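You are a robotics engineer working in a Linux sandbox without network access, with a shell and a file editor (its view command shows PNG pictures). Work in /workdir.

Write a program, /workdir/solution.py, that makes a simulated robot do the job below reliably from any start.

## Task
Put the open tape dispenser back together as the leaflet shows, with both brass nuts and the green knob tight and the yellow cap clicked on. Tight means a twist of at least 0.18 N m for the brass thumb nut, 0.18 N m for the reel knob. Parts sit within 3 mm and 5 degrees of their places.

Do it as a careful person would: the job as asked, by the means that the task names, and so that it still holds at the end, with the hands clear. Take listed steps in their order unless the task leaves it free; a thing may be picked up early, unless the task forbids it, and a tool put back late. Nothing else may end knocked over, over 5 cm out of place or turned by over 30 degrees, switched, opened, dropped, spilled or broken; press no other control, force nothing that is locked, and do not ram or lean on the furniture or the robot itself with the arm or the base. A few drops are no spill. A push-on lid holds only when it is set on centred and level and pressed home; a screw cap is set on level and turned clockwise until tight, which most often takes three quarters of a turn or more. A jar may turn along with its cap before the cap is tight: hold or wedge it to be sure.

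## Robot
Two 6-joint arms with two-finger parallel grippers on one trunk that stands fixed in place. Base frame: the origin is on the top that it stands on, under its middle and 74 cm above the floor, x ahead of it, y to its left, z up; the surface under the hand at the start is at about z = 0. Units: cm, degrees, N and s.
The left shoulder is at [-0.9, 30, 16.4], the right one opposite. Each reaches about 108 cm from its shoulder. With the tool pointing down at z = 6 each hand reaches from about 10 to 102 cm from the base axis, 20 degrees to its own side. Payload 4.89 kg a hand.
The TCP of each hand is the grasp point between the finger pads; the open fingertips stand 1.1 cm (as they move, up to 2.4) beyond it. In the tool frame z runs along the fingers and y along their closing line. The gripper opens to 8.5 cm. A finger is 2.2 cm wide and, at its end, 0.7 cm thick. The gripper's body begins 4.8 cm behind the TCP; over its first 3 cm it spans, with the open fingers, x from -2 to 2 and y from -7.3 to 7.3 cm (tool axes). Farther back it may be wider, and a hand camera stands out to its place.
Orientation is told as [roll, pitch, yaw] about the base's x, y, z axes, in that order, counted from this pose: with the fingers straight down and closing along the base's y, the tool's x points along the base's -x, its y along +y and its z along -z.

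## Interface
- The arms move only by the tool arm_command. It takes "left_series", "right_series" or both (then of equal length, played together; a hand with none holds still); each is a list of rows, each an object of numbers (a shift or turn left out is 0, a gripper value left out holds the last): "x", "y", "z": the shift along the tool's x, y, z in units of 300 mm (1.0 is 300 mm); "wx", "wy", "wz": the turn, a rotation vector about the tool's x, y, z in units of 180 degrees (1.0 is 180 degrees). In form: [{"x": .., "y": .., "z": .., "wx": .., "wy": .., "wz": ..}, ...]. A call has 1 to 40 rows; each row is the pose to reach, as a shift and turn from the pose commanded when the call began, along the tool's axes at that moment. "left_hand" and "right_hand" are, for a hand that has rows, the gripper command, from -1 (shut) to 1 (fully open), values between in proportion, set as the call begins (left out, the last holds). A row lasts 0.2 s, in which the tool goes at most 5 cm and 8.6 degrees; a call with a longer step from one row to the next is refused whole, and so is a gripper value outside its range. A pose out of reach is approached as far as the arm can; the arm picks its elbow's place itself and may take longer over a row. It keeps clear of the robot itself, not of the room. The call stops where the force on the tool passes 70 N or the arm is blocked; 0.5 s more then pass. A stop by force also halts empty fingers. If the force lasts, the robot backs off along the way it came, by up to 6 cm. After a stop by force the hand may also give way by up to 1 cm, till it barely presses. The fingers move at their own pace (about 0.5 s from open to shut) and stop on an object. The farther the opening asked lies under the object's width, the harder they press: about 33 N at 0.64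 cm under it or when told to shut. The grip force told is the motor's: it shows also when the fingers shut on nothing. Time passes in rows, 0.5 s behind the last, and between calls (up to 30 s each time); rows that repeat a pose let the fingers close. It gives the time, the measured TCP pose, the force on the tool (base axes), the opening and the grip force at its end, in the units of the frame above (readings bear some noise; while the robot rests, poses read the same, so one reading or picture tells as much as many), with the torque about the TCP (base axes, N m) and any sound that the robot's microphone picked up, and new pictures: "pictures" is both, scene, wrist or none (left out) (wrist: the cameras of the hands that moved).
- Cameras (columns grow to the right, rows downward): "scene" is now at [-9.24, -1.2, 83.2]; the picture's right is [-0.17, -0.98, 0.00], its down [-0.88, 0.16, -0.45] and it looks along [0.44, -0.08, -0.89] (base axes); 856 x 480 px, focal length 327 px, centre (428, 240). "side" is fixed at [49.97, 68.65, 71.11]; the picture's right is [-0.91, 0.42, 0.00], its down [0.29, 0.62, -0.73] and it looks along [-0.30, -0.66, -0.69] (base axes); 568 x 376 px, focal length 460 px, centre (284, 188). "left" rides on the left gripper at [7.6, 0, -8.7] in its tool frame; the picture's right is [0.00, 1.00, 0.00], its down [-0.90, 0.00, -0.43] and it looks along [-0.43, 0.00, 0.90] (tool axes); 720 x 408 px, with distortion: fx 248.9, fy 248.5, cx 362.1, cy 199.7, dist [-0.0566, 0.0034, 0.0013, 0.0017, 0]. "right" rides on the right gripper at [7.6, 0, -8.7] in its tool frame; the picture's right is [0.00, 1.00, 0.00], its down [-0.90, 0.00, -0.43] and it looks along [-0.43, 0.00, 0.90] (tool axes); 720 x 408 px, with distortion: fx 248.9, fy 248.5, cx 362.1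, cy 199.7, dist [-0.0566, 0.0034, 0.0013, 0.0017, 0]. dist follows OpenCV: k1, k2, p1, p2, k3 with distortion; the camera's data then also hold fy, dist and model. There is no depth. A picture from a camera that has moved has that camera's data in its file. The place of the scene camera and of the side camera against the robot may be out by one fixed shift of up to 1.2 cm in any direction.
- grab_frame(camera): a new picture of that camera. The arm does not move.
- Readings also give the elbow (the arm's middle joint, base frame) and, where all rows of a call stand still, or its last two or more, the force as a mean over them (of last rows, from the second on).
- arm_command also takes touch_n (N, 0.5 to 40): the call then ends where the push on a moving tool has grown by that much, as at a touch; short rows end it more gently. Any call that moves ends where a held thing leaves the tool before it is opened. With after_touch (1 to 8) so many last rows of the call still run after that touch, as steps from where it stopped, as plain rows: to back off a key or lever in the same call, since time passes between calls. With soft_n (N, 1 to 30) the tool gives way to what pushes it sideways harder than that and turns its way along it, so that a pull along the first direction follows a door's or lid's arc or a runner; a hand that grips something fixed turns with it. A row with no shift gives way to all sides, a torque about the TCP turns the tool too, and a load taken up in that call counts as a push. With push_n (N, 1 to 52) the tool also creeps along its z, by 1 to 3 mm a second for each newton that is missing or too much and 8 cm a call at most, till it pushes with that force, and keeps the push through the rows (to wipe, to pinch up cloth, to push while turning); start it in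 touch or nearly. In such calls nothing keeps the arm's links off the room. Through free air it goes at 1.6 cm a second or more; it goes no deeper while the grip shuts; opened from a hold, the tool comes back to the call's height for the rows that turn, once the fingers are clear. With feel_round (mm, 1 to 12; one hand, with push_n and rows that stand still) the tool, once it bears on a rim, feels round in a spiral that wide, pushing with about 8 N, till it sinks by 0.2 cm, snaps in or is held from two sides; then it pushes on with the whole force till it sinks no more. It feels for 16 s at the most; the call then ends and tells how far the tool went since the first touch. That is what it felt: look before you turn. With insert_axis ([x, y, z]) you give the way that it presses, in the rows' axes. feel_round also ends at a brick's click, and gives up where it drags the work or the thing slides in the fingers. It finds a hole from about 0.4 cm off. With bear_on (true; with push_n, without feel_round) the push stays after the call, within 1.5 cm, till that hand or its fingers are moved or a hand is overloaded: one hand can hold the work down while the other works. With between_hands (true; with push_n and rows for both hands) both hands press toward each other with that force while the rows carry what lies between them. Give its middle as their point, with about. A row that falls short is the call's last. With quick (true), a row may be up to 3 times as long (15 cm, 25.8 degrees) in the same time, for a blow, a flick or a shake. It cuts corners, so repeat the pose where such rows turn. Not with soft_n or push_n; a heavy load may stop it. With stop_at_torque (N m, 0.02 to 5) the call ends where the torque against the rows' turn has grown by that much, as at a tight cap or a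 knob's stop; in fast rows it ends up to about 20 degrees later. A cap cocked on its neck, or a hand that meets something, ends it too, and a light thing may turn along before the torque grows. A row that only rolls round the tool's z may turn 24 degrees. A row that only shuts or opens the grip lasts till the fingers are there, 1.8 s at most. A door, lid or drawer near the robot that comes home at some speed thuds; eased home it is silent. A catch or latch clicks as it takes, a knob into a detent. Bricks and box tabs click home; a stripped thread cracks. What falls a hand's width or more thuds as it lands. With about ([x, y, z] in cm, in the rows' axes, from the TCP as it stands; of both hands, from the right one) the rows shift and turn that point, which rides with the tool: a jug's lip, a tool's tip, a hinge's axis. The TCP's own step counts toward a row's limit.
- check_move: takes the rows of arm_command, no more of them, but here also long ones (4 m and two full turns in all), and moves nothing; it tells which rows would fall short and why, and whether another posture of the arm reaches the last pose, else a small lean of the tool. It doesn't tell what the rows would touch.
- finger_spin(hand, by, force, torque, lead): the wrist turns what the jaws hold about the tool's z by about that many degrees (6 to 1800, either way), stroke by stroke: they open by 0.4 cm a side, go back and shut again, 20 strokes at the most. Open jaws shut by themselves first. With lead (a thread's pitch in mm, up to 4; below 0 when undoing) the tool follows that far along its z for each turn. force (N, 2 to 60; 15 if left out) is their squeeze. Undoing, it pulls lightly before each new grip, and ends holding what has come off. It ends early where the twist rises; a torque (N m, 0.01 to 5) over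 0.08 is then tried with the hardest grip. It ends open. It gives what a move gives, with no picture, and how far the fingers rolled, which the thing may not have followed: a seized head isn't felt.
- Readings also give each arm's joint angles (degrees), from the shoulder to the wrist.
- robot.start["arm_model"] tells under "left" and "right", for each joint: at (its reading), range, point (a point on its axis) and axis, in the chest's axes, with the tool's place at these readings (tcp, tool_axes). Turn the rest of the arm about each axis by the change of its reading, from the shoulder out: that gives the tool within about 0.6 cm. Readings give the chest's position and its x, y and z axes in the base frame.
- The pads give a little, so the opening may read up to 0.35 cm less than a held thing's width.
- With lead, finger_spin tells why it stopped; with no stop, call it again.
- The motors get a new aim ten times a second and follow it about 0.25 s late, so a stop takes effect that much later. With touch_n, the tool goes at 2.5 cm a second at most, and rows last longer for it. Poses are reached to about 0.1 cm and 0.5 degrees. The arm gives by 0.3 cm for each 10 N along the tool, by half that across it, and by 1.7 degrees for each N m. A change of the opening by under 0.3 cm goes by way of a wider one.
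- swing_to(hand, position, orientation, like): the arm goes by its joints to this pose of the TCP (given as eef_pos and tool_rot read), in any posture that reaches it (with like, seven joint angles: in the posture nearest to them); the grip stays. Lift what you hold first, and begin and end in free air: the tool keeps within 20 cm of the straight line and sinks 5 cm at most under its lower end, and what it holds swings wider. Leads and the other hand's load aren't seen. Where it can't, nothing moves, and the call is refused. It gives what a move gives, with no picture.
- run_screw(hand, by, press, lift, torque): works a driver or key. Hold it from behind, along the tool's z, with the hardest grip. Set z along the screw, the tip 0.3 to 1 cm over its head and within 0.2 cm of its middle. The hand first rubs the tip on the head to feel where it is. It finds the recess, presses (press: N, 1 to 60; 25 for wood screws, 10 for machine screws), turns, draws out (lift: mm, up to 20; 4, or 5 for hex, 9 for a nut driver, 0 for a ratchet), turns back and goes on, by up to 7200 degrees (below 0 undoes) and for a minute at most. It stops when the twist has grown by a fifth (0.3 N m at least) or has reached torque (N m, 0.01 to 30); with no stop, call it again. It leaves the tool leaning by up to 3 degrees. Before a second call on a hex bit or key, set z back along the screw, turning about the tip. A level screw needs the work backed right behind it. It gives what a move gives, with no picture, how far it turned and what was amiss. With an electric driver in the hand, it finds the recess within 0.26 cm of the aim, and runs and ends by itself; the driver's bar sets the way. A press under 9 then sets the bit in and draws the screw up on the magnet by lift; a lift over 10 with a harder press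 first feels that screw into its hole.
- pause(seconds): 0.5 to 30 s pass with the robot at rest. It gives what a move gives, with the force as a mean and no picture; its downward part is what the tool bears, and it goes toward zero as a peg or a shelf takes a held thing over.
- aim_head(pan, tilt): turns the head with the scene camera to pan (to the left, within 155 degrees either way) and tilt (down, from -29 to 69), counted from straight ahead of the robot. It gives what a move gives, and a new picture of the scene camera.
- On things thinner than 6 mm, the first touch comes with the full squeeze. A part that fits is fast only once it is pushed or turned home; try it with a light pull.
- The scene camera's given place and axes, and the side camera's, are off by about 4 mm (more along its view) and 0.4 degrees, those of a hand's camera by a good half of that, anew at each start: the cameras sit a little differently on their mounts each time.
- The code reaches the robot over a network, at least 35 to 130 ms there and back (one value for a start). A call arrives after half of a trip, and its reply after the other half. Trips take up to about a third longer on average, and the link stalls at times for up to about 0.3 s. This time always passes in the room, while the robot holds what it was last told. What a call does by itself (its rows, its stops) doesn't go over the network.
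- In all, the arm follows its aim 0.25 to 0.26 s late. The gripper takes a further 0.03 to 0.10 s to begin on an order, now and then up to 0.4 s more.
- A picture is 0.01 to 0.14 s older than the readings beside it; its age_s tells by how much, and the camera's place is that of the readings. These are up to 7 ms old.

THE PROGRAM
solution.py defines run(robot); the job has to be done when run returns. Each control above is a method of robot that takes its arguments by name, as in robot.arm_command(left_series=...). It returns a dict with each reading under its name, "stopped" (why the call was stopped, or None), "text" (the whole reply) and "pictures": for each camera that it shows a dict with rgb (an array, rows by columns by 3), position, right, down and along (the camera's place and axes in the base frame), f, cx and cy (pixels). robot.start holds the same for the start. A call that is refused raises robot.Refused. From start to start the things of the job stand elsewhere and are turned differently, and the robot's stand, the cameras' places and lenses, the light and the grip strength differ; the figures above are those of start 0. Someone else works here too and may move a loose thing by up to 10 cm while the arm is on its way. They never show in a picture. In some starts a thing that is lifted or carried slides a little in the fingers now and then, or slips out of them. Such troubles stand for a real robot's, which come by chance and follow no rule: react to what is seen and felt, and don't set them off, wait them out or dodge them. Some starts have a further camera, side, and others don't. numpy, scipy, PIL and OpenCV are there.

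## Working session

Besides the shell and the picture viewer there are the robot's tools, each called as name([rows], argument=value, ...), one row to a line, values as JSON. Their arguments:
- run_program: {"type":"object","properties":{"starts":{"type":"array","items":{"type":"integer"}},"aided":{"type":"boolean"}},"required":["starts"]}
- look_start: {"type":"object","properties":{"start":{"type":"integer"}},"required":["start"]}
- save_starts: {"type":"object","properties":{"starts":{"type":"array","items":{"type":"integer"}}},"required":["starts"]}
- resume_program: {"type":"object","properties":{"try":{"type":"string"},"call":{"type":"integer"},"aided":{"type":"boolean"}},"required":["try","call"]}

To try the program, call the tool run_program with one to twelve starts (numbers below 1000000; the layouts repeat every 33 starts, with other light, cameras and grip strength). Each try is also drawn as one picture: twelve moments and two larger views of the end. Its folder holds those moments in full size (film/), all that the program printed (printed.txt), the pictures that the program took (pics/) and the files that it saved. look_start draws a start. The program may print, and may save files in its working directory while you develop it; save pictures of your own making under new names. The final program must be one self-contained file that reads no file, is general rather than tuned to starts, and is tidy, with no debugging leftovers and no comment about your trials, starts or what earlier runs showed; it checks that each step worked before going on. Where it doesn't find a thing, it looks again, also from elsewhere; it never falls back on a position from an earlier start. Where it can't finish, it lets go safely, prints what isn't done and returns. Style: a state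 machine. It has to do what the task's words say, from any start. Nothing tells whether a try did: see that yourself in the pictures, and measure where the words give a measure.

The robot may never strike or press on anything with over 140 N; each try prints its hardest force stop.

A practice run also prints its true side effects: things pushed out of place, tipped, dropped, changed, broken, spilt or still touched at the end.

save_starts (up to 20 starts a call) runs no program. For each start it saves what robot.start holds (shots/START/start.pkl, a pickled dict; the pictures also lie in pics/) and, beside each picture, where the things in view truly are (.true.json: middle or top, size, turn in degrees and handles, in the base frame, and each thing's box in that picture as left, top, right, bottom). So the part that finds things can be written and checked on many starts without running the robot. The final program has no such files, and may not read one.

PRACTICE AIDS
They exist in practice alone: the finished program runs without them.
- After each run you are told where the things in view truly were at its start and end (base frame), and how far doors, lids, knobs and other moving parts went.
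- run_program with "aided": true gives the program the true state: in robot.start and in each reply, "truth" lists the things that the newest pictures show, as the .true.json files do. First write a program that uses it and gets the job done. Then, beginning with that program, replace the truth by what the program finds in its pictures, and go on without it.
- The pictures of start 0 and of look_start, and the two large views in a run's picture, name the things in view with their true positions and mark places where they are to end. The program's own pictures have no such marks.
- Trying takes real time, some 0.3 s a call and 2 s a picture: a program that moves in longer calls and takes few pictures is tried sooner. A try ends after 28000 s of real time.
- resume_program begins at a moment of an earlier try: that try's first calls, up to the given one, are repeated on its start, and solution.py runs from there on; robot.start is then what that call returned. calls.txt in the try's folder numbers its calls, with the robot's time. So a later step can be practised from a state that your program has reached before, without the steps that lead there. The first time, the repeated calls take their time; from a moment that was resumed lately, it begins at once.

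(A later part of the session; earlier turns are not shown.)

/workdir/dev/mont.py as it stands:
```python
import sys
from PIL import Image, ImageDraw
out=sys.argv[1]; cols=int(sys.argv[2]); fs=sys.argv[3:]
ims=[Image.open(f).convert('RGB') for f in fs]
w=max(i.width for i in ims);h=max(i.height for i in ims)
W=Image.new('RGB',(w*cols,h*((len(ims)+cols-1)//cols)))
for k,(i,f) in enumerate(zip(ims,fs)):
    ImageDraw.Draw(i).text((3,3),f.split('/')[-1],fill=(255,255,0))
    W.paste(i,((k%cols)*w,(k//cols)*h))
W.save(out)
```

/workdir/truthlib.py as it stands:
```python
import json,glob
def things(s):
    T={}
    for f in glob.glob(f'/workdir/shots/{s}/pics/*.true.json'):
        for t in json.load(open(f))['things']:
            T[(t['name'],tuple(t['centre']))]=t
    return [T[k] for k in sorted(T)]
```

run_program(starts=[0])

```text
start 0: the program ran to its end; ended at 50 s after 47 calls; force stops 0; side effects: none; picture: runs/005_start0/film.png
truly, at the start (base frame, cm): open dispenser case middle [34.0, -14.5, 5.6], turned -93.0 degrees; brass bush middle [30.1, 10.6, 1.3], turned -6.0 degrees; pillar sleeve middle [45.8, 30.3, 2.0], turned 55.0 degrees; brass bush middle [15.2, 23.9, 0.5], turned -153.0 degrees; pillar sleeve middle [14.9, 0.2, 2.0], turned 136.0 degrees; ribbed feed roller middle [45.3, 1.8, 1.2], turned 90.0 degrees; rubber pinch roller middle [20.5, -5.8, 1.5], turned -11.0 degrees; bridge bar middle [40.7, 12.0, 2.3], turned 0.0 degrees; guide spool middle [47.5, -6.1, 2.0], turned -128.0 degrees; reel hub middle [15.6, -26.4, 2.3], turned -110.0 degrees; small tape roll middle [50.3, -46.7, 1.0], turned 9.0 degrees; reel flange middle [33.0, -49.1, 0.8], turned -124.0 degrees; brass thumb nut middle [10.5, -9.6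, 0.8], turned -176.0 degrees; brass thumb nut middle [12.2, -14.4, 0.8], turned -52.0 degrees; shaft cap middle [40.1, -37.2, 0.7], turned 19.0 degrees; reel knob middle [22.0, -42.9, 0.8], turned -119.0 degrees
truly, at the end (base frame, cm): open dispenser case middle [34.0, -14.5, 5.6], turned -93.0 degrees; brass bush middle [30.1, 10.6, 1.3], turned -6.0 degrees; pillar sleeve middle [45.8, 30.3, 2.0], turned 55.0 degrees; brass bush middle [15.2, 23.9, 0.5], turned -153.0 degrees; pillar sleeve middle [14.9, 0.2, 2.0], turned 136.0 degrees; ribbed feed roller middle [45.3, 1.8, 1.2], turned 90.0 degrees; rubber pinch roller middle [20.5, -5.8, 1.5], turned -11.0 degrees; bridge bar middle [40.7, 12.0, 2.3], turned 0.0 degrees; guide spool middle [47.5, -6.1, 2.0], turned -128.0 degrees; reel hub middle [15.6, -26.4, 2.3], turned -110.0 degrees; small tape roll middle [50.3, -46.7, 1.0], turned 9.0 degrees; reel flange middle [33.0, -49.1, 0.8], turned -124.0 degrees; brass thumb nut middle [10.5, -9.6, 0.8], turned -176.0 degrees; brass thumb nut middle [12.2, -14.4, 0.8], turned -52.0 degrees; shaft cap middle [40.1, -37.2, 0.7], turned 19.0 degrees; dispenser leaflet middle [64.4, -15.6, 13.3], turned -91.0 degrees
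 8.52
right_grip_force: 0.0
right_joint angles: [-56.4, -52.8, 0.0, 149.2, 96.6, 89.8, -56.4]
right_elbow: [-12.15, -13.4, 42.0]
right hand out of reach, approached as far as the arm can: row 3 (row 3: the arm would meet the robot's body; short by 2.6 cm and 0.0 degrees)
right joints allow a turn about the tool's z of: [40.0, 0.0]
chest position: [-0.02, 0.01, 16.41]
chest axes: [[1.0, 0.0, 0.0], [0.0, 1.0, 0.0], [0.0, 0.0, 1.0]]
head pan, tilt: [-10.1, 63.3]
['stopped', 'text', 'time', 'left_eef_pos', 'left_tool_rot', 'left_force', 'left_ft_torque', 'left_gripper_width', 'left_grip_force', 'left_joint angles', 'left_elbow', 'right_eef_pos', 'right_tool_rot', 'right_force', 'right_ft_torque', 'right_gripper_width', 'right_grip_force', 'right_joint angles', 'right_elbow', 'right hand out of reach, approached as far as the arm can', "right joints allow a turn about the tool's z of", 'chest position', 'chest axes', 'head pan, tilt', 'pictures']
right go cmd [ 40. -30.  25.] err [ 0.07  0.08 -0.03] [ 0.1  0.1 -0. ] F [0.1, -0.1, 0.7] [0.01, -0.02, -0.03] w 8.52 0.0 j [-2.3, -20.6, 0.0, 120.9, 100.1, 89.9, -2.3] None t 42.3
[5, 0, 15] right hand would fall short: row 11 (row 11: the arm would meet the robot's body; short by 3.4 cm and 0.0 degrees; no clear posture reaches the last pose from here; it does with the tool turned by [0.0, 15.0, 0.0] degrees about the base axes)
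[0, 12, 10] right hand would fall short: row 14 (row 14: the arm would meet the robot's body; short by 2.7 cm and 0.0 degrees; no clear posture reaches the last pose from here; it does with the tool turned by [-11.0, 11.0, 0.0] degrees about the base axes)
[10, 30, 10] right hand would fall short: row 14, 15, 16 (row 14: the arm would meet the other arm; short by 2.6 cm and 0.0 degrees; no clear posture reaches the last pose from here)
[40, 15, 25] right hand would fall short: row 10 (row 10: the arm would meet the other arm; short by 3.0 cm and 0.0 degrees; no clear posture reaches the last pose from here; it does with the tool turned by [11.0, 11.0, 0.0] degrees about the base axes)
[40, -30, -5] every row is in reach
right go cmd [ 40. -20.  25.] err [-0.08  0.15  0.04] [-0.2  0.2 -0.1] F [0.4, -0.6, 0.3] [0.02, 0.01, -0.01] w 8.52 0.0 j [-26.7, -0.1, 0.0, 127.4, 37.8, 26.6, -89.4] None t 46.5
left go cmd [40. 10. 25.] err [-0.11 -0.02  0.  ] [-0.1 -0.   0.1] F [0.2, 1.0, 0.6] [-0.01, -0.01, 0.02] w 2.14 0.0 j [26.6, -4.5, 0.0, 108.7, 104.2, 89.9, 116.7] None t 49.9
time 88.01180720329285
```

```bash
cd /workdir; sed -E 's/F \[.*\] w/w/' runs/005_start0/printed.txt | cut -c1-900; cd runs/005_start0;  python3 ../../dev/mont.py ../../pics/a.png 2 r_sees_l.png r_sees_l2.png side.png
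```

```text
left go cmd [40.19 -8.68 19.8 ] err [-0.041 -0.147 -0.157] [ 0.1 -0.2  0.1] w 8.52 0.1 j [43.5, 17.6, 0.0, 92.0, 109.6, 90.2, 43.6] None t 1.6
left go cmd [40.19 -8.68 19.8 ] err [-0.051 -0.127 -0.197] [0. 0. 0.] w 8.52 0.0 j [43.5, 17.5, 0.0, 92.0, 109.6, 90.0, 43.5] None t 2.4
left go cmd [40.19 -8.68 19.8 ] err [-0.051 -0.127 -0.197] [0. 0. 0.] w 8.52 0.1 j [43.5, 17.5, 0.0, 92.0, 109.6, 90.0, 43.5] None t 3.2
left go cmd [40.19 -8.68 19.8 ] err [-0.051 -0.127 -0.197] [0. 0. 0.] w 8.52 0.0 j [43.5, 17.5, 0.0, 92.0, 109.6, 90.0, 43.5] None t 4.0
left go cmd [40.19 -8.68 19.8 ] err [-0.051 -0.127 -0.197] [0. 0. 0.] w 8.52 0.1 j [43.5, 17.5, 0.0, 92.0, 109.6, 90.0, 43.5] None t 4.9
descend
left go cmd [40.19 -8.68 19.2 ] err [ 0.059 -0.057 -0.037] [0. 0. 0.] w 8.52 0.1 j [43.3, 17.7, 0.0, 92.5, 110.2, 90.0, 43.4] None t 6.1
left go cmd [40.19 -8.68 18.6 ] err [ 0.019 -0.037  0.013] [0. 0. 0.] w 8.52 0.1 j [43.4, 17.9, 0.0, 93.0, 111.0, 90.0, 43.4] None t 7.3
left go cmd [40.19 -8.68 18.  ] err [-0.071 -0.007  0.043] [0. 0. 0.] w 8.52 0.1 j [43.4, 18.1, 0.0, 93.6, 111.7, 90.0, 43.4] None t 8.5
time 12.647714376449585
left go cmd [30.26  0.01 23.98] err [-0.204 -0.012 -0.091] [0.  0.  0.1] w 8.52 0.1 j [44.1, -1.6, 0.0, 107.6, 106.0, 90.0, 44.2] None t 10.3
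left go cmd [30.26  0.01 23.98] err [-0.204 -0.022 -0.091] [0.  0.  0.1] w 8.52 0.0 j [44.1, -1.5, 0.0, 107.5, 106.0, 90.0, 44.2] None t 11.1
left go cmd [30.26  0.01 23.98] err [-0.204 -0.022 -0.091] [0.  0.  0.1] w 8.52 0.1 j [44.1, -1.5, 0.0, 107.5, 106.0, 90.0, 44.2] None t 11.9
left go cmd [30.26  0.01 23.98] err [-0.204 -0.022 -0.091] [0.  0.  0.1] w 8.52 0.1 j [44.1, -1.5, 0.0, 107.5, 106.0, 90.0, 44.2] None t 12.7
left go cmd [30.26  0.01 23.98] err [-0.204 -0.022 -0.091] [0.  0.  0.1] w 8.52 0.0 j [44.1, -1.5, 0.0, 107.5, 106.0, 90.0, 44.2] None t 13.5
descend
left go cmd [30.26  0.01 23.38] err [-0.074 -0.022  0.019] [0. 0. 0.] w 8.52 0.1 j [44.0, -1.3, 0.0, 108.0, 106.8, 90.0, 44.1] None t 14.7
left go cmd [30.26  0.01 22.78] err [-0.064 -0.082  0.009] [0. 0. 0.] w 8.52 0.1 j [44.1, -1.0, 0.0, 108.6, 107.7, 90.0, 44.1] None t 15.9
left go cmd [30.26  0.01 22.18] err [ 0.016 -0.042 -0.011] [0. 0. 0.] w 8.52 0.1 j [43.9, -0.7, 0.0, 109.3, 108.6, 90.0, 44.0] None t 17.1
time 26.823723793029785
left go cmd [39.71 -1.33 22.21] err [-0.136 -0.132 -0.079] [0.  0.  0.1] w 8.52 0.0 j [38.2, 8.1, 0.0, 100.0, 108.1, 90.0, 38.2] None t 19.1
left go cmd [39.71 -1.33 22.21] err [-0.136 -0.132 -0.079] [0.  0.  0.1] w 8.52 0.2 j [38.2, 8.1, 0.0, 100.0, 108.1, 90.0, 38.2] None t 19.9
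left go cmd [39.71 -1.33 22.21] err [-0.136 -0.132 -0.079] [0.  0.  0.1] w 8.52 0.0 j [38.2, 8.1, 0.0, 100.0, 108.1, 90.0, 38.2] None t 20.7
left go cmd [39.71 -1.33 22.21] err [-0.136 -0.132 -0.079] [0. 0. 0.] w 8.52 0.1 j [38.2, 8.1, 0.0, 100.0, 108.1, 90.0, 38.2] None t 21.5
left go cmd [39.71 -1.33 22.21] err [-0.136 -0.132 -0.079] [0. 0. 0.] w 8.52 0.1 j [38.2, 8.1, 0.0, 100.0, 108.1, 90.0, 38.2] None t 22.3
descend
left go cmd [39.71 -1.33 21.61] err [-0.026 -0.062 -0.109] [0. 0. 0.] w 8.52 0.1 j [38.0, 8.4, 0.0, 100.6, 108.9, 90.0, 38.1] None t 23.5
left go cmd [39.71 -1.33 21.01] err [-0.016 -0.042 -0.049] [0. 0. 0.] w 8.52 0.0 j [38.0, 8.6, 0.0, 101.1, 109.8, 90.0, 38.1] None t 24.7
left go cmd [39.71 -1.33 20.41] err [-0.016 -0.082  0.011] [0. 0. 0.] w 8.52 0.0 j [38.0, 8.9, 0.0, 101.7, 110.6, 90.0, 38.1] None t 25.9
time 40.99086308479309
left go cmd [44.96  0.05 19.61] err [ 0.059 -0.084  0.117] [0. 0. 0.] w 8.52 0.1 j [33.6, 12.4, 0.0, 98.5, 110.9, 90.0, 33.6] None t 28.2
left go cmd [44.96  0.05 19.61] err [ 0.059 -0.084  0.107] [0. 0. 0.] w 8.52 0.1 j [33.6, 12.4, 0.0, 98.5, 110.9, 90.0, 33.6] None t 29.0
left go cmd [44.96  0.05 19.61] err [ 0.059 -0.084  0.107] [0. 0. 0.] w 8.52 0.0 j [33.6, 12.4, 0.0, 98.5, 110.9, 90.0, 33.6] None t 29.8
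left go cmd [44.96  0.05 19.61] err [ 0.059 -0.084  0.107] [0. 0. 0.] w 8.52 0.1 j [33.6, 12.4, 0.0, 98.5, 110.9, 90.0, 33.6] None t 30.6
left go cmd [44.96  0.05 19.61] err [ 0.059 -0.084  0.107] [0. 0. 0.] w 8.52 0.3 j [33.6, 12.4, 0.0, 98.5, 110.9, 90.0, 33.6] None t 31.4
descend
left go cmd [44.96  0.05 19.01] err [ 0.079 -0.054  0.017] [0. 0. 0.] w 8.52 0.1 j [33.6, 12.7, 0.0, 99.2, 111.9, 90.0, 33.6] None t 32.6
left go cmd [44.96  0.05 18.41] err [-0.031  0.036  0.107] [0. 0. 0.] w 8.52 0.1 j [33.5, 12.8, 0.0, 99.9, 112.7, 90.0, 33.6] None t 33.8
left go cmd [44.96  0.05 17.81] err [-0.051 -0.034  0.037] [0. 0. 0.] w 8.52 0.1 j [33.6, 13.2, 0.0, 100.4, 113.6, 90.0, 33.7] None t 35.0
time 56.53225612640381
left go cmd [40. 20. 25.] err [-0.09  0.09 -0.06] [-0.4 -0.1 -0. ] w 8.52 0.2 j [13.3, -14.0, 0.0, 116.6, 102.8, 89.7, 13.3] None t 36.6
right go cmd [ 35. -49.  15.] err [-0.2   0.28  0.27] [ 0.  -0.1  0. ] w 8.52 0.0 j [-40.2, -28.3, 0.0, 139.8, 111.6, 89.9, -40.2] None t 38.4
{'stopped': None, 'text': "right hand would fall short: row 3, 4, 5 (row 3: the arm would meet the robot's body; short by 2.9 cm and 0.0 degrees; no clear posture reaches the last pose from here)", 'right hand would fall short': "row 3, 4, 5 (row 3: the arm would meet the robot's body; short by 2.9 cm and 0.0 degrees; no clear posture reaches the last pose from here)", 'pictures': {}}
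right go cmd [ 15. -45.  12.] err [10.6  -2.18  1.54] [ 0.  -0.2  0. ] w 8.52 0.0 j [-56.4, -52.8, 0.0, 149.2, 96.6, 89.8, -56.4] None t 39.7
time: 39.7
left_eef_pos: [39.94, 20.07, 24.94]
left_tool_rot: [0.0, 0.0, 0.0]
left_force: [-0.7, -0.7, 0.1]
left_ft_torque: [-0.01, -0.01, 0.04]
left_gripper_width: 8.52
left_grip_force: 0.1
left_joint angles: [13.5, -13.8, 0.0, 116.4, 102.6, 90.0, 13.6]
left_elbow: [-4.13, 43.89, 57.55]
right_eef_pos: [25.6, -47.18, 13.54]
right_tool_rot: [0.0, -0.2, 0.0]
right_force: [0.0, -0.7, 1.0]
right_ft_torque: [-0.01, 0.05, 0.0]
right_gripper_width: 8.52
right_grip_force: 0.0
right_joint angles: [-56.4, -52.8, 0.0, 149.2, 96.6, 89.8, -56.4]
right_elbow: [-12.15, -13.4, 42.0]
right hand out of reach, approached as far as the arm can: row 3 (row 3: the arm would meet the robot's body; short by 2.6 cm and 0.0 degrees)
right joints allow a turn about the tool's z of: [40.0, 0.0]
chest position: [-0.02, 0.01, 16.41]
chest axes: [[1.0, 0.0, 0.0], [0.0, 1.0, 0.0], [0.0, 0.0, 1.0]]
head pan, tilt: [-10.1, 63.3]
['stopped', 'text', 'time', 'left_eef_pos', 'left_tool_rot', 'left_force', 'left_ft_torque', 'left_gripper_width', 'left_grip_force', 'left_joint angles', 'left_elbow', 'right_eef_pos', 'right_tool_rot', 'right_force', 'right_ft_torque', 'right_gripper_width', 'right_grip_force', 'right_joint angles', 'right_elbow', 'right hand out of reach, approached as far as the arm can', "right joints allow a turn about the tool's z of", 'chest position', 'chest axes', 'head pan, tilt', 'pictures']
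right go cmd [ 40. -30.  25.] err [ 0.07  0.08 -0.03] [ 0.1  0.1 -0. ] w 8.52 0.0 j [-2.3, -20.6, 0.0, 120.9, 100.1, 89.9, -2.3] None t 42.3
[5, 0, 15] right hand would fall short: row 11 (row 11: the arm would meet the robot's body; short by 3.4 cm and 0.0 degrees; no clear posture reaches the last pose from here; it does with the tool turned by [0.0, 15.0, 0.0] degrees about the base axes)
[0, 12, 10] right hand would fall short: row 14 (row 14: the arm would meet the robot's body; short by 2.7 cm and 0.0 degrees; no clear posture reaches the last pose from here; it does with the tool turned by [-11.0, 11.0, 0.0] degrees about the base axes)
[10, 30, 10] right hand would fall short: row 14, 15, 16 (row 14: the arm would meet the other arm; short by 2.6 cm and 0.0 degrees; no clear posture reaches the last pose from here)
[40, 15, 25] right hand would fall short: row 10 (row 10: the arm would meet the other arm; short by 3.0 cm and 0.0 degrees; no clear posture reaches the last pose from here; it does with the tool turned by [11.0, 11.0, 0.0] degrees about the base axes)
[40, -30, -5] every row is in reach
right go cmd [ 40. -20.  25.] err [-0.08  0.15  0.04] [-0.2  0.2 -0.1] w 8.52 0.0 j [-26.7, -0.1, 0.0, 127.4, 37.8, 26.6, -89.4] None t 46.5
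left go cmd [40. 10. 25.] err [-0.11 -0.02  0.  ] [-0.1 -0.   0.1] w 2.14 0.0 j [26.6, -4.5, 0.0, 108.7, 104.2, 89.9, 116.7] None t 49.9
time 88.01180720329285
```

View /workdir/pics/a.png

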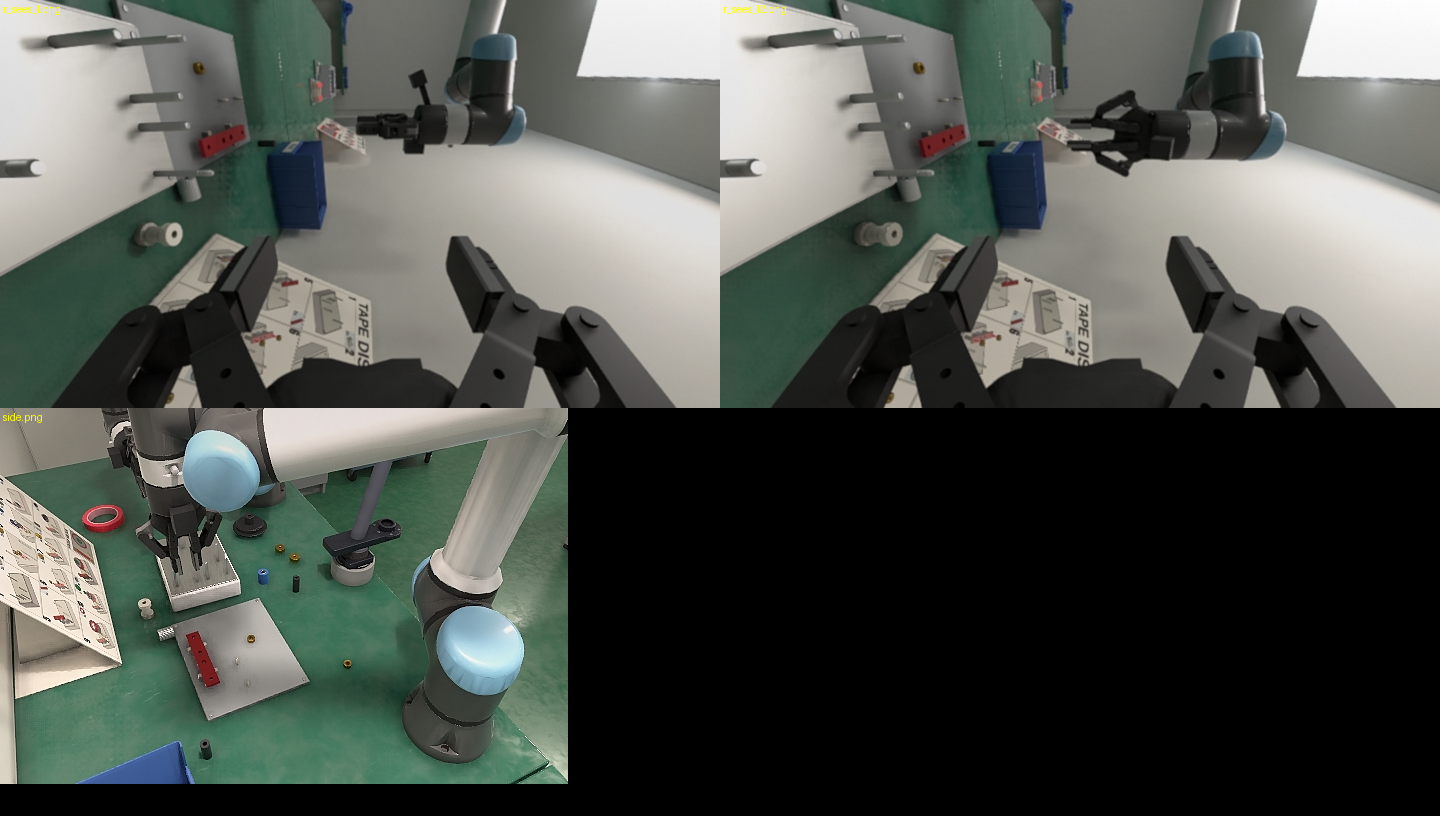

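View /workdir/runs/005_start0/film.png

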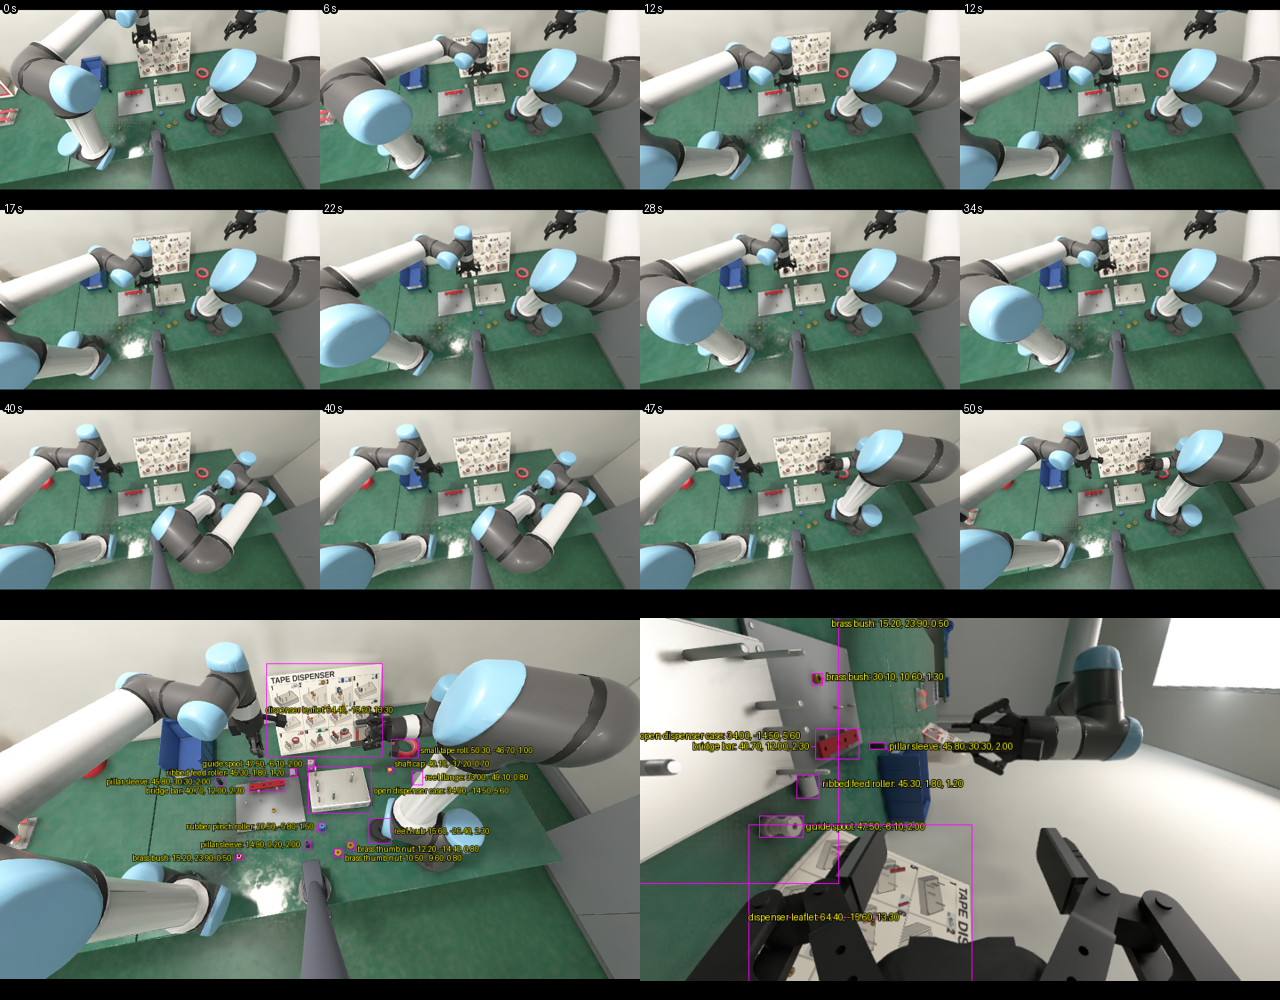

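```bash
cd /workdir; python3 - <<'E'
from truthlib import *
import numpy as np
def boxd(p,c,yaw,hx,hy):
    a=np.radians(yaw); d=np.array(p[:2])-c[:2]
    u=np.array([d[0]*np.cos(a)+d[1]*np.sin(a),-d[0]*np.sin(a)+d[1]*np.cos(a)])
    q=np.abs(u)-[hx,hy]
    return np.linalg.norm(np.maximum(q,0))+min(q.max(),0)
for s in range(33):
    T=[t for t in things(s) if 'leaf' not in t['name']]
    c=[t for t in T if 'case' in t['name']][0]
    bar=[t for t in T if 'bar' in t['name']][0]
    out=[]
    for t in T:
        if t is c or t is bar: continue
        p=np.array(t['centre']); r=t['size'][0]/2
        dl=np.hypot(p[0]-6,p[1]-42); dr=np.hypot(p[0]-6,p[1]+42); dp=np.hypot(p[0],p[1])
        dc=boxd(p,np.array(c['centre']),c['yaw'],10.8,7.7)-r
        db=boxd(p,np.array(bar['centre']),bar['yaw'],1.3,6.8)-r
        do=min(np.hypot(*(p[:2]-o['centre'][:2]))-r-o['size'][0]/2 for o in T if o is not t and o is not c and o is not bar)
        f=[]
        if min(dl,dr)<27: f.append('base %.0f/%.0f'%(dl,dr))
        if dp<16: f.append('pole %.0f'%dp)
        if dc<2.5: f.append('case %.1f'%dc)
        if db<2: f.append('bar %.1f'%db)
        if do<1.8: f.append('other %.1f'%do)
        if f: out.append('%s %s %s'%(t['name'].split()[-1],t['centre'][:2],' '.join(f)))
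    print(s,'; '.join(out))
E
```

```text
0 bush [15.2, 23.9] base 20/67; nut [10.5, -9.6] pole 14; sleeve [14.9, 0.2] pole 15; hub [15.6, -26.4] base 69/18; knob [22.0, -42.9] base 86/16
1 bush [6.5, 28.9] base 13/71; sleeve [17.5, 23.8] base 22/67; sleeve [20.2, 35.1] base 16/78; roller [15.6, 54.2] base 16/97; roller [18.7, 18.2] base 27/62
2 sleeve [8.6, 18.6] base 24/61; roller [19.0, -7.0] case 2.1; roll [4.9, -20.4] base 62/22
3 sleeve [19.0, 21.9] base 24/65; sleeve [29.3, 34.4] base 25/80; flange [13.3, -5.3] pole 14; roller [30.3, 43.6] base 24/89
4 nut [9.7, -3.9] pole 10; nut [24.6, 28.8] base 23/73; flange [26.7, -48.5] base 93/22; hub [27.6, -30.0] base 75/25; knob [17.9, -31.4] base 74/16; cap [27.3, -39.7] base 84/21
5 nut [11.0, 23.3] base 19/65; sleeve [34.3, 7.7] case 2.5; flange [16.4, -25.5] base 68/20; roller [17.7, 45.1] base 12/88; roller [25.9, 41.3] base 20/86
6 nut [19.9, -19.0] base 63/27; sleeve [14.1, 5.6] pole 15; flange [9.1, -29.6] base 72/13; cap [32.3, -17.8] case 2.4
7 nut [12.7, 5.1] pole 14; nut [18.6, 33.0] base 15/76; flange [22.5, -36.2] base 80/17; knob [24.6, -45.1] base 89/19; roller [5.7, 7.6] pole 10
8 flange [15.6, -23.9] base 67/20; cap [23.8, -43.5] base 87/18
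9 bush [29.0, 30.6] base 26/76; bush [44.5, 37.8] bar 1.7; nut [29.6, 41.4] base 24/87; spool [23.4, -36.8] base 81/18; sleeve [21.9, 33.8] base 18/77; flange [24.6, -25.1] base 70/25; roller [16.8, 27.6] base 18/70
10 nut [36.2, 39.0] bar 1.9; nut [46.0, 8.7] case 2.2; spool [23.9, 15.9] case 1.9; sleeve [8.1, 28.3] base 14/70; flange [15.2, -27.9] base 71/17; roller [15.4, -2.1] pole 16
11 nut [10.3, 22.9] base 20/65; nut [23.4, 49.0] base 19/93; flange [10.1, -23.2] base 65/19
12 bush [11.0, 20.6] base 22/63; sleeve [17.0, 22.1] base 23/65; flange [18.6, -52.1] base 95/16; roll [22.3, -34.9] base 79/18
13 nut [13.8, 27.7] base 16/70; flange [32.4, -41.5] base 88/26; roller [19.5, 22.3] base 24/66; cap [14.6, -16.7] base 59/27
14 nut [29.1, 33.0] base 25/78; spool [20.3, -25.1] base 69/22; sleeve [7.0, 18.8] base 23/61; sleeve [34.3, 17.7] bar 1.7; flange [6.3, -20.0] base 62/22; roller [32.0, 41.8] base 26/88
15 nut [16.2, 28.4] base 17/71; sleeve [10.5, -7.5] pole 13; flange [31.3, -50.3] base 96/27; hub [26.4, -31.2] base 76/23; roller [28.6, 37.4] base 23/83; roller [19.1, 20.6] base 25/64
16 bush [36.7, 33.2] bar 1.9; spool [18.3, 20.6] base 25/64; sleeve [45.2, 10.1] case 1.9; flange [14.4, -16.5] base 59/27; roller [17.1, 26.5] base 19/69
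17 bush [27.3, 54.5] base 25/99; sleeve [21.7, 44.6] base 16/88; hub [15.0, -22.8] base 65/21; roller [16.3, 28.6] base 17/71; roller [27.9, 34.7] base 23/80
18 bush [15.9, 35.0] base 12/78; nut [13.5, 25.2] base 18/68; sleeve [28.8, 41.5] base 23/87; flange [25.8, -32.4] base 77/22; hub [36.2, -19.5] case 2.0; roller [18.2, 44.4] base 12/87
19 bush [22.2, 31.2] base 19/75; flange [3.6, -12.3] pole 13; hub [24.1, -24.1] base 69/25; knob [7.0, 10.9] pole 13; roller [20.0, 23.6] base 23/67; roll [26.9, -38.0] base 83/21
20 nut [12.4, 0.8] pole 12; nut [13.4, -4.7] pole 14; spool [18.6, -37.9] base 81/13; flange [28.8, -31.6] base 77/25; knob [30.4, -41.2] base 87/24
21 flange [25.0, -38.6] base 83/19
22 nut [6.0, 15.1] base 27/57; knob [24.9, -35.6] base 80/20; roller [21.3, 35.3] base 17/79; cap [28.2, -27.7] base 73/26
23 nut [13.6, -2.4] pole 14; nut [46.7, -9.2] case 2.4; spool [15.7, -28.5] base 71/17; sleeve [11.2, 6.9] pole 13; flange [16.8, -57.0] base 100/18; roller [15.2, 28.6] base 16/71
24 bush [31.6, 34.2] base 27/80; nut [16.3, 30.4] base 16/73; sleeve [23.1, 35.4] base 18/79; sleeve [32.8, 41.6] base 27/88; flange [18.0, -32.9] base 76/15; roller [11.6, 6.6] pole 13; cap [28.7, -44.9] base 90/23
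25 nut [23.8, -2.9] case 2.0; flange [20.6, -47.8] base 91/16; hub [7.7, -13.8] pole 16; roller [22.2, 31.9] base 19/76
26 bush [16.8, 21.7] base 23/65; nut [38.2, 31.7] bar 1.8; spool [18.1, -9.3] case 2.3; sleeve [24.4, 38.0] base 19/82; flange [21.0, -41.4] base 85/15; hub [24.9, -27.2] base 72/24; roller [17.7, 30.6] base 16/74
27 nut [18.4, 22.1] base 23/65; nut [30.0, 29.8] base 27/76; sleeve [15.7, 29.4] base 16/72; flange [10.7, -19.1] base 61/23; cap [34.6, -18.7] case 2.0
28 nut [22.8, 38.5] base 17/82; sleeve [13.9, 28.9] base 15/71; sleeve [30.4, 31.1] base 27/77; flange [14.9, -21.6] base 64/22; knob [18.5, -37.0] base 80/13
29 bush [34.6, 26.5] bar 1.8; nut [21.0, 26.9] base 21/71; spool [12.6, -3.0] pole 13; sleeve [11.1, 4.5] pole 12; sleeve [16.3, 47.9] base 12/90; flange [5.3, -15.3] base 57/27; roller [20.4, 36.5] base 15/80; roller [12.2, 29.6] base 14/72
30 bush [44.4, 17.4] bar 1.6; nut [27.5, 38.3] base 22/83; flange [17.6, -31.1] base 74/16; hub [13.3, -6.9] pole 15; roller [11.5, 31.3] base 12/74; roller [13.4, 4.4] pole 14
31 bush [19.0, 40.0] base 13/83; bush [21.2, 22.6] base 25/66; spool [19.7, -21.8] base 65/24; flange [4.2, -26.2] base 68/16; knob [7.4, -5.5] pole 9; roller [1.3, 20.6] base 22/63; roll [26.6, -38.1] base 83/21
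32 nut [18.7, 38.6] base 13/82; sleeve [21.5, 26.7] base 22/70; flange [12.5, -23.0] base 65/20; hub [14.5, 1.5] pole 15; roller [14.6, 24.7] base 19/67; cap [16.3, 19.4] base 25/62
```

```bash
mkdir -p /workdir/src; cd /workdir/src; cat > a_head.py <<'E'
"""Reassembles the open tape dispenser with two arms and their hand cameras.

Lengths are in cm, forces in N, and angles in radians unless a name says degrees.
"""
from dataclasses import dataclass, field

import cv2
import numpy as np
from scipy import ndimage, optimize
from scipy.spatial.transform import Rotation

UP = np.array([0.0, 0.0, 1.0])
DEG = np.pi / 180


def unit(v):
    return v / np.maximum(np.linalg.norm(v, axis=-1, keepdims=True), 1e-9)


def turn(rotvec):
    return Rotation.from_rotvec(rotvec).as_matrix()


def angle_between(a, b):
    return Rotation.from_matrix(a.T @ b).magnitude()


def wrap(angle):
    return (angle + np.pi) % (2 * np.pi) - np.pi


def heading(angle):
    return np.stack([np.cos(angle), np.sin(angle), np.zeros_like(angle)], -1)


E
cat > b_body.py <<'E'
# ---------------------------------------------------------------- the robot's shape

HANDS = ("left", "right")
MIRROR = {"left": np.array([1.0, 1, 1]), "right": np.array([1.0, -1, 1])}
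POINTING_DOWN = np.diag([-1.0, 1, -1])
SHOULDER = np.array([6.0, 42.0, 16.4])
UPPER_ARM, FOREARM, WRIST_OFFSET, WRIST_LINK, WRIST_TO_TCP = 42.5, 39.2, 13.35, 10.0, 24.2
FULL_OPENING = 8.5
CAMERA_PLACE = np.array([7.6, 0.0, -8.7])


def tool_axes(yaw, tilt=0.0):
    """Tool axes; a positive tilt leans the fingers away from the camera's side."""
    return turn(yaw * UP) @ turn([0, -tilt, 0]) @ POINTING_DOWN


def fingertip(opening):
    """How far the fingertips stand beyond the TCP."""
    return np.sqrt(5.75 ** 2 - (opening / 2 - 0.57) ** 2) - 3.3


def stance_of(hand, tcp, axes):
    """Arm coordinates of a pose: azimuth, reach and height of the wrist, and three wrist angles."""
    x, z = axes[:, 0] * MIRROR[hand], axes[:, 2] * MIRROR[hand]
    wrist = tcp * MIRROR[hand] - WRIST_TO_TCP * z - SHOULDER
    reach = np.sqrt(max(wrist[0] ** 2 + wrist[1] ** 2 - WRIST_OFFSET ** 2, 1.0))
    azimuth = np.arctan2(wrist[1], wrist[0]) + np.arctan2(WRIST_OFFSET, reach)
    ahead, aside = heading(azimuth), heading(azimuth + np.pi / 2)
    pitch = np.pi / 2 - np.arctan2(z @ ahead, -z[2])
    link = np.sin(pitch) * ahead + np.cos(pitch) * UP
    roll = np.arctan2(np.cross(z, link) @ x, -link @ x)
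    return np.array([azimuth, reach, wrist[2], pitch, np.arcsin(np.clip(z @ aside, -1, 1)), roll])


def pose_of(hand, stance):
    azimuth, reach, height, pitch, lean, roll = stance
    ahead, aside = heading(azimuth), heading(azimuth + np.pi / 2)
    link = np.sin(pitch) * ahead + np.cos(pitch) * UP
    z = np.cos(lean) * (np.cos(pitch) * ahead - np.sin(pitch) * UP) + np.sin(lean) * aside
    x = np.sin(roll) * np.cross(z, link) - np.cos(roll) * link
    tcp = SHOULDER + reach * ahead - WRIST_OFFSET * aside + height * UP + WRIST_TO_TCP * z
    x, z = x * MIRROR[hand], z * MIRROR[hand]
    return tcp * MIRROR[hand], np.stack([x, np.cross(z, x), z], 1)


def arm_bend(stance):
    """Shoulder and elbow angles of a stance, or None if it is outside the joints' ranges."""
    azimuth, reach, height, pitch, lean, roll = stance
    out, up = reach - WRIST_LINK * np.sin(pitch), height - WRIST_LINK * np.cos(pitch)
    cosine = (out ** 2 + up ** 2 - UPPER_ARM ** 2 - FOREARM ** 2) / (2 * UPPER_ARM * FOREARM)
    if not np.cos(155 * DEG) < cosine < np.cos(22 * DEG):
        return None
    elbow = np.arccos(cosine)
    shoulder = np.arctan2(out, up) - np.arctan2(FOREARM * np.sin(elbow), UPPER_ARM + FOREARM * cosine)
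    if abs(roll) > 168 * DEG or abs(lean) > 62 * DEG or abs(azimuth) > 165 * DEG or shoulder < -85 * DEG:
        return None
    return shoulder, elbow


def rod(a, b, radius, count):
    """A row of balls (x, y, z, radius) from a to b."""
    return np.column_stack([np.linspace(a, b, count), np.full(count, radius)])


HAND_BALLS = np.array([[0, 0, 0.8, 1.7], [0, 1.8, -2, 2.2], [0, -1.8, -2, 2.2], [0, 3.8, -5.5, 2.8],
                       [0, -3.8, -5.5, 2.8], [0, 0, -9, 4.6], [0, 0, -14, 4.2], [0, 0, -19, 4.0],
                       [8.0, 0, -9.8, 3.0], [-4.2, 0, -8.8, 2.4]])
HEAD_POLE = np.vstack([[[0, 0, 1.5, 5.6], [0, 0, 4, 5.2]], rod([-6, 0, 9], [5, 0, 9], 3.0, 4),
                       rod([0, 0, 10], [-15, 0, 85], 3.0, 20)])


def arm_balls(hand, stance, bend):
    """Balls that cover an arm, in three groups: foot and upper arm, forearm, wrist and hand."""
    azimuth, reach, height, pitch = stance[:4]
    ahead, aside = heading(azimuth), heading(azimuth + np.pi / 2)
    elbow = SHOULDER + UPPER_ARM * (np.sin(bend[0]) * ahead + np.cos(bend[0]) * UP)
    wrist = SHOULDER + reach * ahead + height * UP
    knuckle = wrist - WRIST_LINK * (np.sin(pitch) * ahead + np.cos(pitch) * UP)
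    upper = np.vstack([[[*SHOULDER[:2], 0, 7.8]], rod(SHOULDER - 11 * UP, SHOULDER + 2 * UP, 6.4, 4),
                       rod(SHOULDER - 5 * aside, SHOULDER - 15.5 * aside, 6.6, 4),
                       rod(SHOULDER - 13.8 * aside, elbow - 13.8 * aside, 5.4, 10),
                       rod(elbow - 15.5 * aside, elbow - 2 * aside, 6.6, 4)])
    fore = np.vstack([rod(elbow - 0.7 * aside, knuckle - 0.7 * aside, 4.4, 10),
                      rod(knuckle + 2 * aside, knuckle - 9 * aside, 4.4, 4)])
    lower = rod(knuckle - WRIST_OFFSET * aside, wrist - WRIST_OFFSET * aside, 4.6, 3)
    for group in (upper, fore, lower):
        group[:, :3] *= MIRROR[hand]
    tcp, axes = pose_of(hand, stance)
    gripper = np.column_stack([tcp + HAND_BALLS[:, :3] @ axes.T, HAND_BALLS[:, 3]])
    return upper, fore, np.vstack([lower, gripper])


def gap(a, b):
    """The least distance between two sets of balls."""
    return (np.linalg.norm(a[:, None, :3] - b[None, :, :3], axis=2) - a[:, None, 3] - b[None, :, 3]).min()


def gripper_boxes(opening):
    """Boxes (low corner, high corner) in tool axes that cover the fingers, then the rest of the hand."""
    inner, tip = opening / 2, fingertip(opening)
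    finger = [([-1.1, inner, tip - 3.8], [1.1, inner + 0.75, tip]),
              ([-1.1, inner, tip - 3.8], [1.1, inner + 1.2, tip - 1.7]),
              ([-1.4, inner, tip - 4.5], [1.4, inner + 2.0, tip - 3.1]),
              ([-2.0, inner, tip - 6.0], [2.0, inner + 3.1, tip - 3.8]),
              ([-2.0, min(inner, 2.0), -9.3], [2.0, max(6.3, inner + 3.1), tip - 6.0])]
    boxes = finger + [([lo[0], -hi[1], lo[2]], [hi[0], -lo[1], hi[2]]) for lo, hi in finger]
    boxes += [([-3.8, -3.8, -20], [3.8, 3.8, -6.3]), ([-5.8, -2.2, -11], [-3.8, 2.2, -6.8]),
              ([3.8, -2.2, -12.5], [10.2, 2.2, -7.6])]
    return np.array(boxes, float)


E
cat > c_view.py <<'E'
# ---------------------------------------------------------------- pictures

class View:
    """One picture of a hand camera. `mount` is that camera's shared correction: shift and turn."""

    def __init__(self, hand, picture, mount, opening, robot_balls):
        self.hand, self.mount, self.rgb = hand, mount, picture["rgb"]
        self.given_place = np.array(picture["position"], float)
        axes = np.stack([picture["right"], picture["down"], picture["along"]], 1)
        self.given_axes = Rotation.from_matrix(axes).as_matrix()
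        self.focal = np.array([picture["f"], picture.get("fy", picture["f"])])
        self.centre = np.array([picture["cx"], picture["cy"]])
        self.dist = np.array(picture.get("dist", np.zeros(5)))
        self.size = np.array(self.rgb.shape[1::-1])
        self.colour = cv2.GaussianBlur(self.rgb.astype(np.float32), (0, 0), 0.6)
        self.clear = self._unblocked(opening, robot_balls)

    def frame(self, mount=None):
        mount = self.mount if mount is None else mount
        return self.given_place + self.given_axes @ mount[:3], self.given_axes @ turn(mount[3:])

    @property
    def place(self):
        return self.frame()[0]

    def _pixels(self, local):
        depth = np.maximum(local[..., 2], 0.5)
        x, y = local[..., 0] / depth, local[..., 1] / depth
        k1, k2, p1, p2, k3 = self.dist
        r2 = np.minimum(x * x + y * y, 6.0)
        radial = 1 + r2 * (k1 + r2 * (k2 + r2 * k3))
        bent = np.stack([x * radial + 2 * p1 * x * y + p2 * (r2 + 2 * x * x),
                         y * radial + 2 * p2 * x * y + p1 * (r2 + 2 * y * y)], -1)
        return np.where(local[..., 2:] > 0.5, bent * self.focal + self.centre, -1000.0)

    def project(self, points, mount=None):
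        place, axes = self.frame(mount)
        return self._pixels((points - place) @ axes)

    def rays(self, pixels):
        matrix = np.array([[self.focal[0], 0, self.centre[0]], [0, self.focal[1], self.centre[1]], [0, 0, 1]])
        flat = cv2.undistortPointsIter(np.array(pixels, float).reshape(-1, 1, 2), matrix, self.dist, None, None,
                                       (cv2.TERM_CRITERIA_COUNT, 20, 0))[:, 0]
        return unit(np.column_stack([flat, np.ones(len(flat))])) @ self.frame()[1].T

    def on_plane(self, pixels, height):
        rays, place = self.rays(pixels), self.place
        return place + rays * ((height - place[2]) / np.minimum(rays[:, 2], -1e-3))[:, None]

    def _unblocked(self, opening, robot_balls):
        """Mask of the pixels that neither the gripper nor an arm covers."""
        blocked = np.zeros(self.rgb.shape[:2], np.uint8)
        to_camera = np.array([[0, 1, 0], [-0.903, 0, -0.43], [-0.43, 0, 0.903]])
        corners = np.indices((2, 2, 2)).reshape(3, -1).T
        for low, high in gripper_boxes(opening)[:-2]:
            low[2] = max(low[2], -9.0)
            local = (low + corners * (high - low) - CAMERA_PLACE) @ to_camera.T
            cv2.fillConvexPoly(blocked, cv2.convexHull(self._pixels(local).astype(np.int32)), 1)
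        blocked = cv2.dilate(blocked, np.ones((13, 13), np.uint8))
        coarse = np.stack(np.meshgrid(np.arange(2, self.size[0], 4), np.arange(2, self.size[1], 4)), -1)
        offsets = robot_balls[:, :3] - self.given_place
        along = self.rays(coarse) @ offsets.T
        hit = ((along > 0) & ((offsets ** 2).sum(1) - along ** 2 < (robot_balls[:, 3] + 0.3) ** 2)).any(1)
        blocked |= cv2.resize(hit.reshape(coarse.shape[:2]).astype(np.uint8), tuple(self.size))
        blocked[:3] = blocked[-3:] = blocked[:, :3] = blocked[:, -3:] = 1
        return blocked == 0

    def sees(self, pixels):
        column, row = np.moveaxis(np.clip(np.rint(pixels), 0, self.size - 1).astype(int), -1, 0)
        return self.clear[row, column]

    def sample(self, pixels, image=None):
        """Interpolated values of an image (the colours, if none is given) at these pixels."""
        image = self.colour if image is None else image
        flat = pixels.astype(np.float32).reshape(-1, 2)
        padded = np.vstack([flat, np.zeros((-len(flat) % 256, 2), np.float32)]).reshape(-1, 256, 2)
        values = cv2.remap(image, padded, None, cv2.INTER_LINEAR, borderMode=cv2.BORDER_REPLICATE)
        return values.reshape(-1, *image.shape[2:])[:len(flat)].reshape(*pixels.shape[:-1], *image.shape[2:])


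E
cd ..; cat > dev/lib.py <<'E'
import glob,os
def load(g,upto='z'):
    for f in sorted(glob.glob('/workdir/src/[a-z]_*.py')):
        if os.path.basename(f)[0]<=upto: exec(compile(open(f).read(),f,'exec'),g)
E
cat > dev/k1.py <<'E'
import sys,pickle,glob; sys.path.insert(0,'/workdir/dev')
import lib; lib.load(globals())
from PIL import Image
np.set_printoptions(suppress=True,precision=2,linewidth=200)
def st(state,h):
    R=Rotation.from_euler('xyz',state[h+'_tool_rot'],degrees=True).as_matrix()@POINTING_DOWN
    return np.array(state[h+'_eef_pos']),R
ims=[]
for f in ['runs/004_start0/case_d','runs/004_start0/near','runs/004_start0/hub2','runs/005_start0/r_sees_l','runs/005_start0/r_sees_l2','runs/004_start0/nuts']:
    d=pickle.load(open(f+'.pkl','rb')); S=d['state']; B=[HEAD_POLE]
    hand=min(HANDS,key=lambda h:np.linalg.norm(st(S,h)[0]-d['pic']['position']))
    for h in HANDS:
        p,R=st(S,h); q=stance_of(h,p,R); b=arm_bend(q)
        p2,R2=pose_of(h,q)
        if b is None: print('none',S[h+'_joint angles']); continue
        print(h,np.degrees([-q[0],b[0],0,b[1],np.pi/2+b[0]+b[1]-q[3],np.pi/2+q[4],q[5]]),S[h+'_joint angles'],np.abs(p2-p).max()+np.abs(R2-R).max())
        g=arm_balls(h,q,b); B+= list(g) if h!=hand else list(g[:2])
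    v=View(hand,d['pic'],np.zeros(6),S[hand+'_gripper_width'],np.vstack(B))
    im=v.rgb.copy(); c,_=cv2.findContours((~v.clear).astype(np.uint8),cv2.RETR_LIST,cv2.CHAIN_APPROX_NONE); cv2.drawContours(im,c,-1,(255,0,255),1); ims.append(im)
Image.fromarray(np.vstack([np.hstack(ims[i:i+2]) for i in (0,2,4)])).save('pics/a.png')
E
python3 dev/k1.py
```

```text
left [ 34.53   4.53   0.   124.56 147.43  65.58 -51.45] [34.5, 4.5, 0.0, 124.6, 147.4, 65.5, -51.5] 9.992007221626409e-16
right [-34.19 -12.22   0.    98.4   86.27  89.94 -34.19] [-34.3, -12.2, 0.0, 98.4, 86.2, 90.0, -34.3] 7.216494716669388e-15
left [ 61.55  10.92   0.   119.47 130.43  90.09 -28.65] [61.5, 10.9, 0.0, 119.5, 130.5, 90.1, -28.8] 3.707537749031431e-15
right [-34.24 -12.23   0.    98.43  86.28  89.94 -34.24] [-34.3, -12.2, 0.0, 98.4, 86.2, 90.0, -34.3] 7.160959807147471e-15
left [ -2.44 -21.01   0.   121.49 100.58  89.9   -2.24] [-2.6, -21.0, 0.0, 121.5, 100.5, 89.9, -2.4] 7.226641160484881e-15
none [2.7, -27.8, 0.0, 142.1, 89.0, 87.4, -173.6]
left [ 13.57 -13.76   0.   116.34 102.58  90.    13.57] [13.5, -13.8, 0.0, 116.4, 102.6, 90.0, 13.6] 5.952222163448161e-17
none [-26.7, -0.1, 0.0, 127.4, 37.8, 26.6, -89.4]
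left [ 26.69  -4.55   0.   108.69 104.18  89.91 116.79] [26.6, -4.5, 0.0, 108.7, 104.2, 89.9, 116.7] 7.216449660063518e-15
none [-26.8, -0.1, 0.0, 127.4, 37.8, 26.6, -89.4]
left [ -2.46 -21.01   0.   121.49 100.58  89.9   -2.26] [-2.6, -21.0, 0.0, 121.5, 100.6, 89.9, -2.4] 3.691057876009651e-15
right [ 51.8   -9.26   0.   144.06 134.03  89.92 -33.79] [51.7, -9.3, 0.0, 144.1, 133.9, 89.9, -33.9] 3.774758283725532e-15
```

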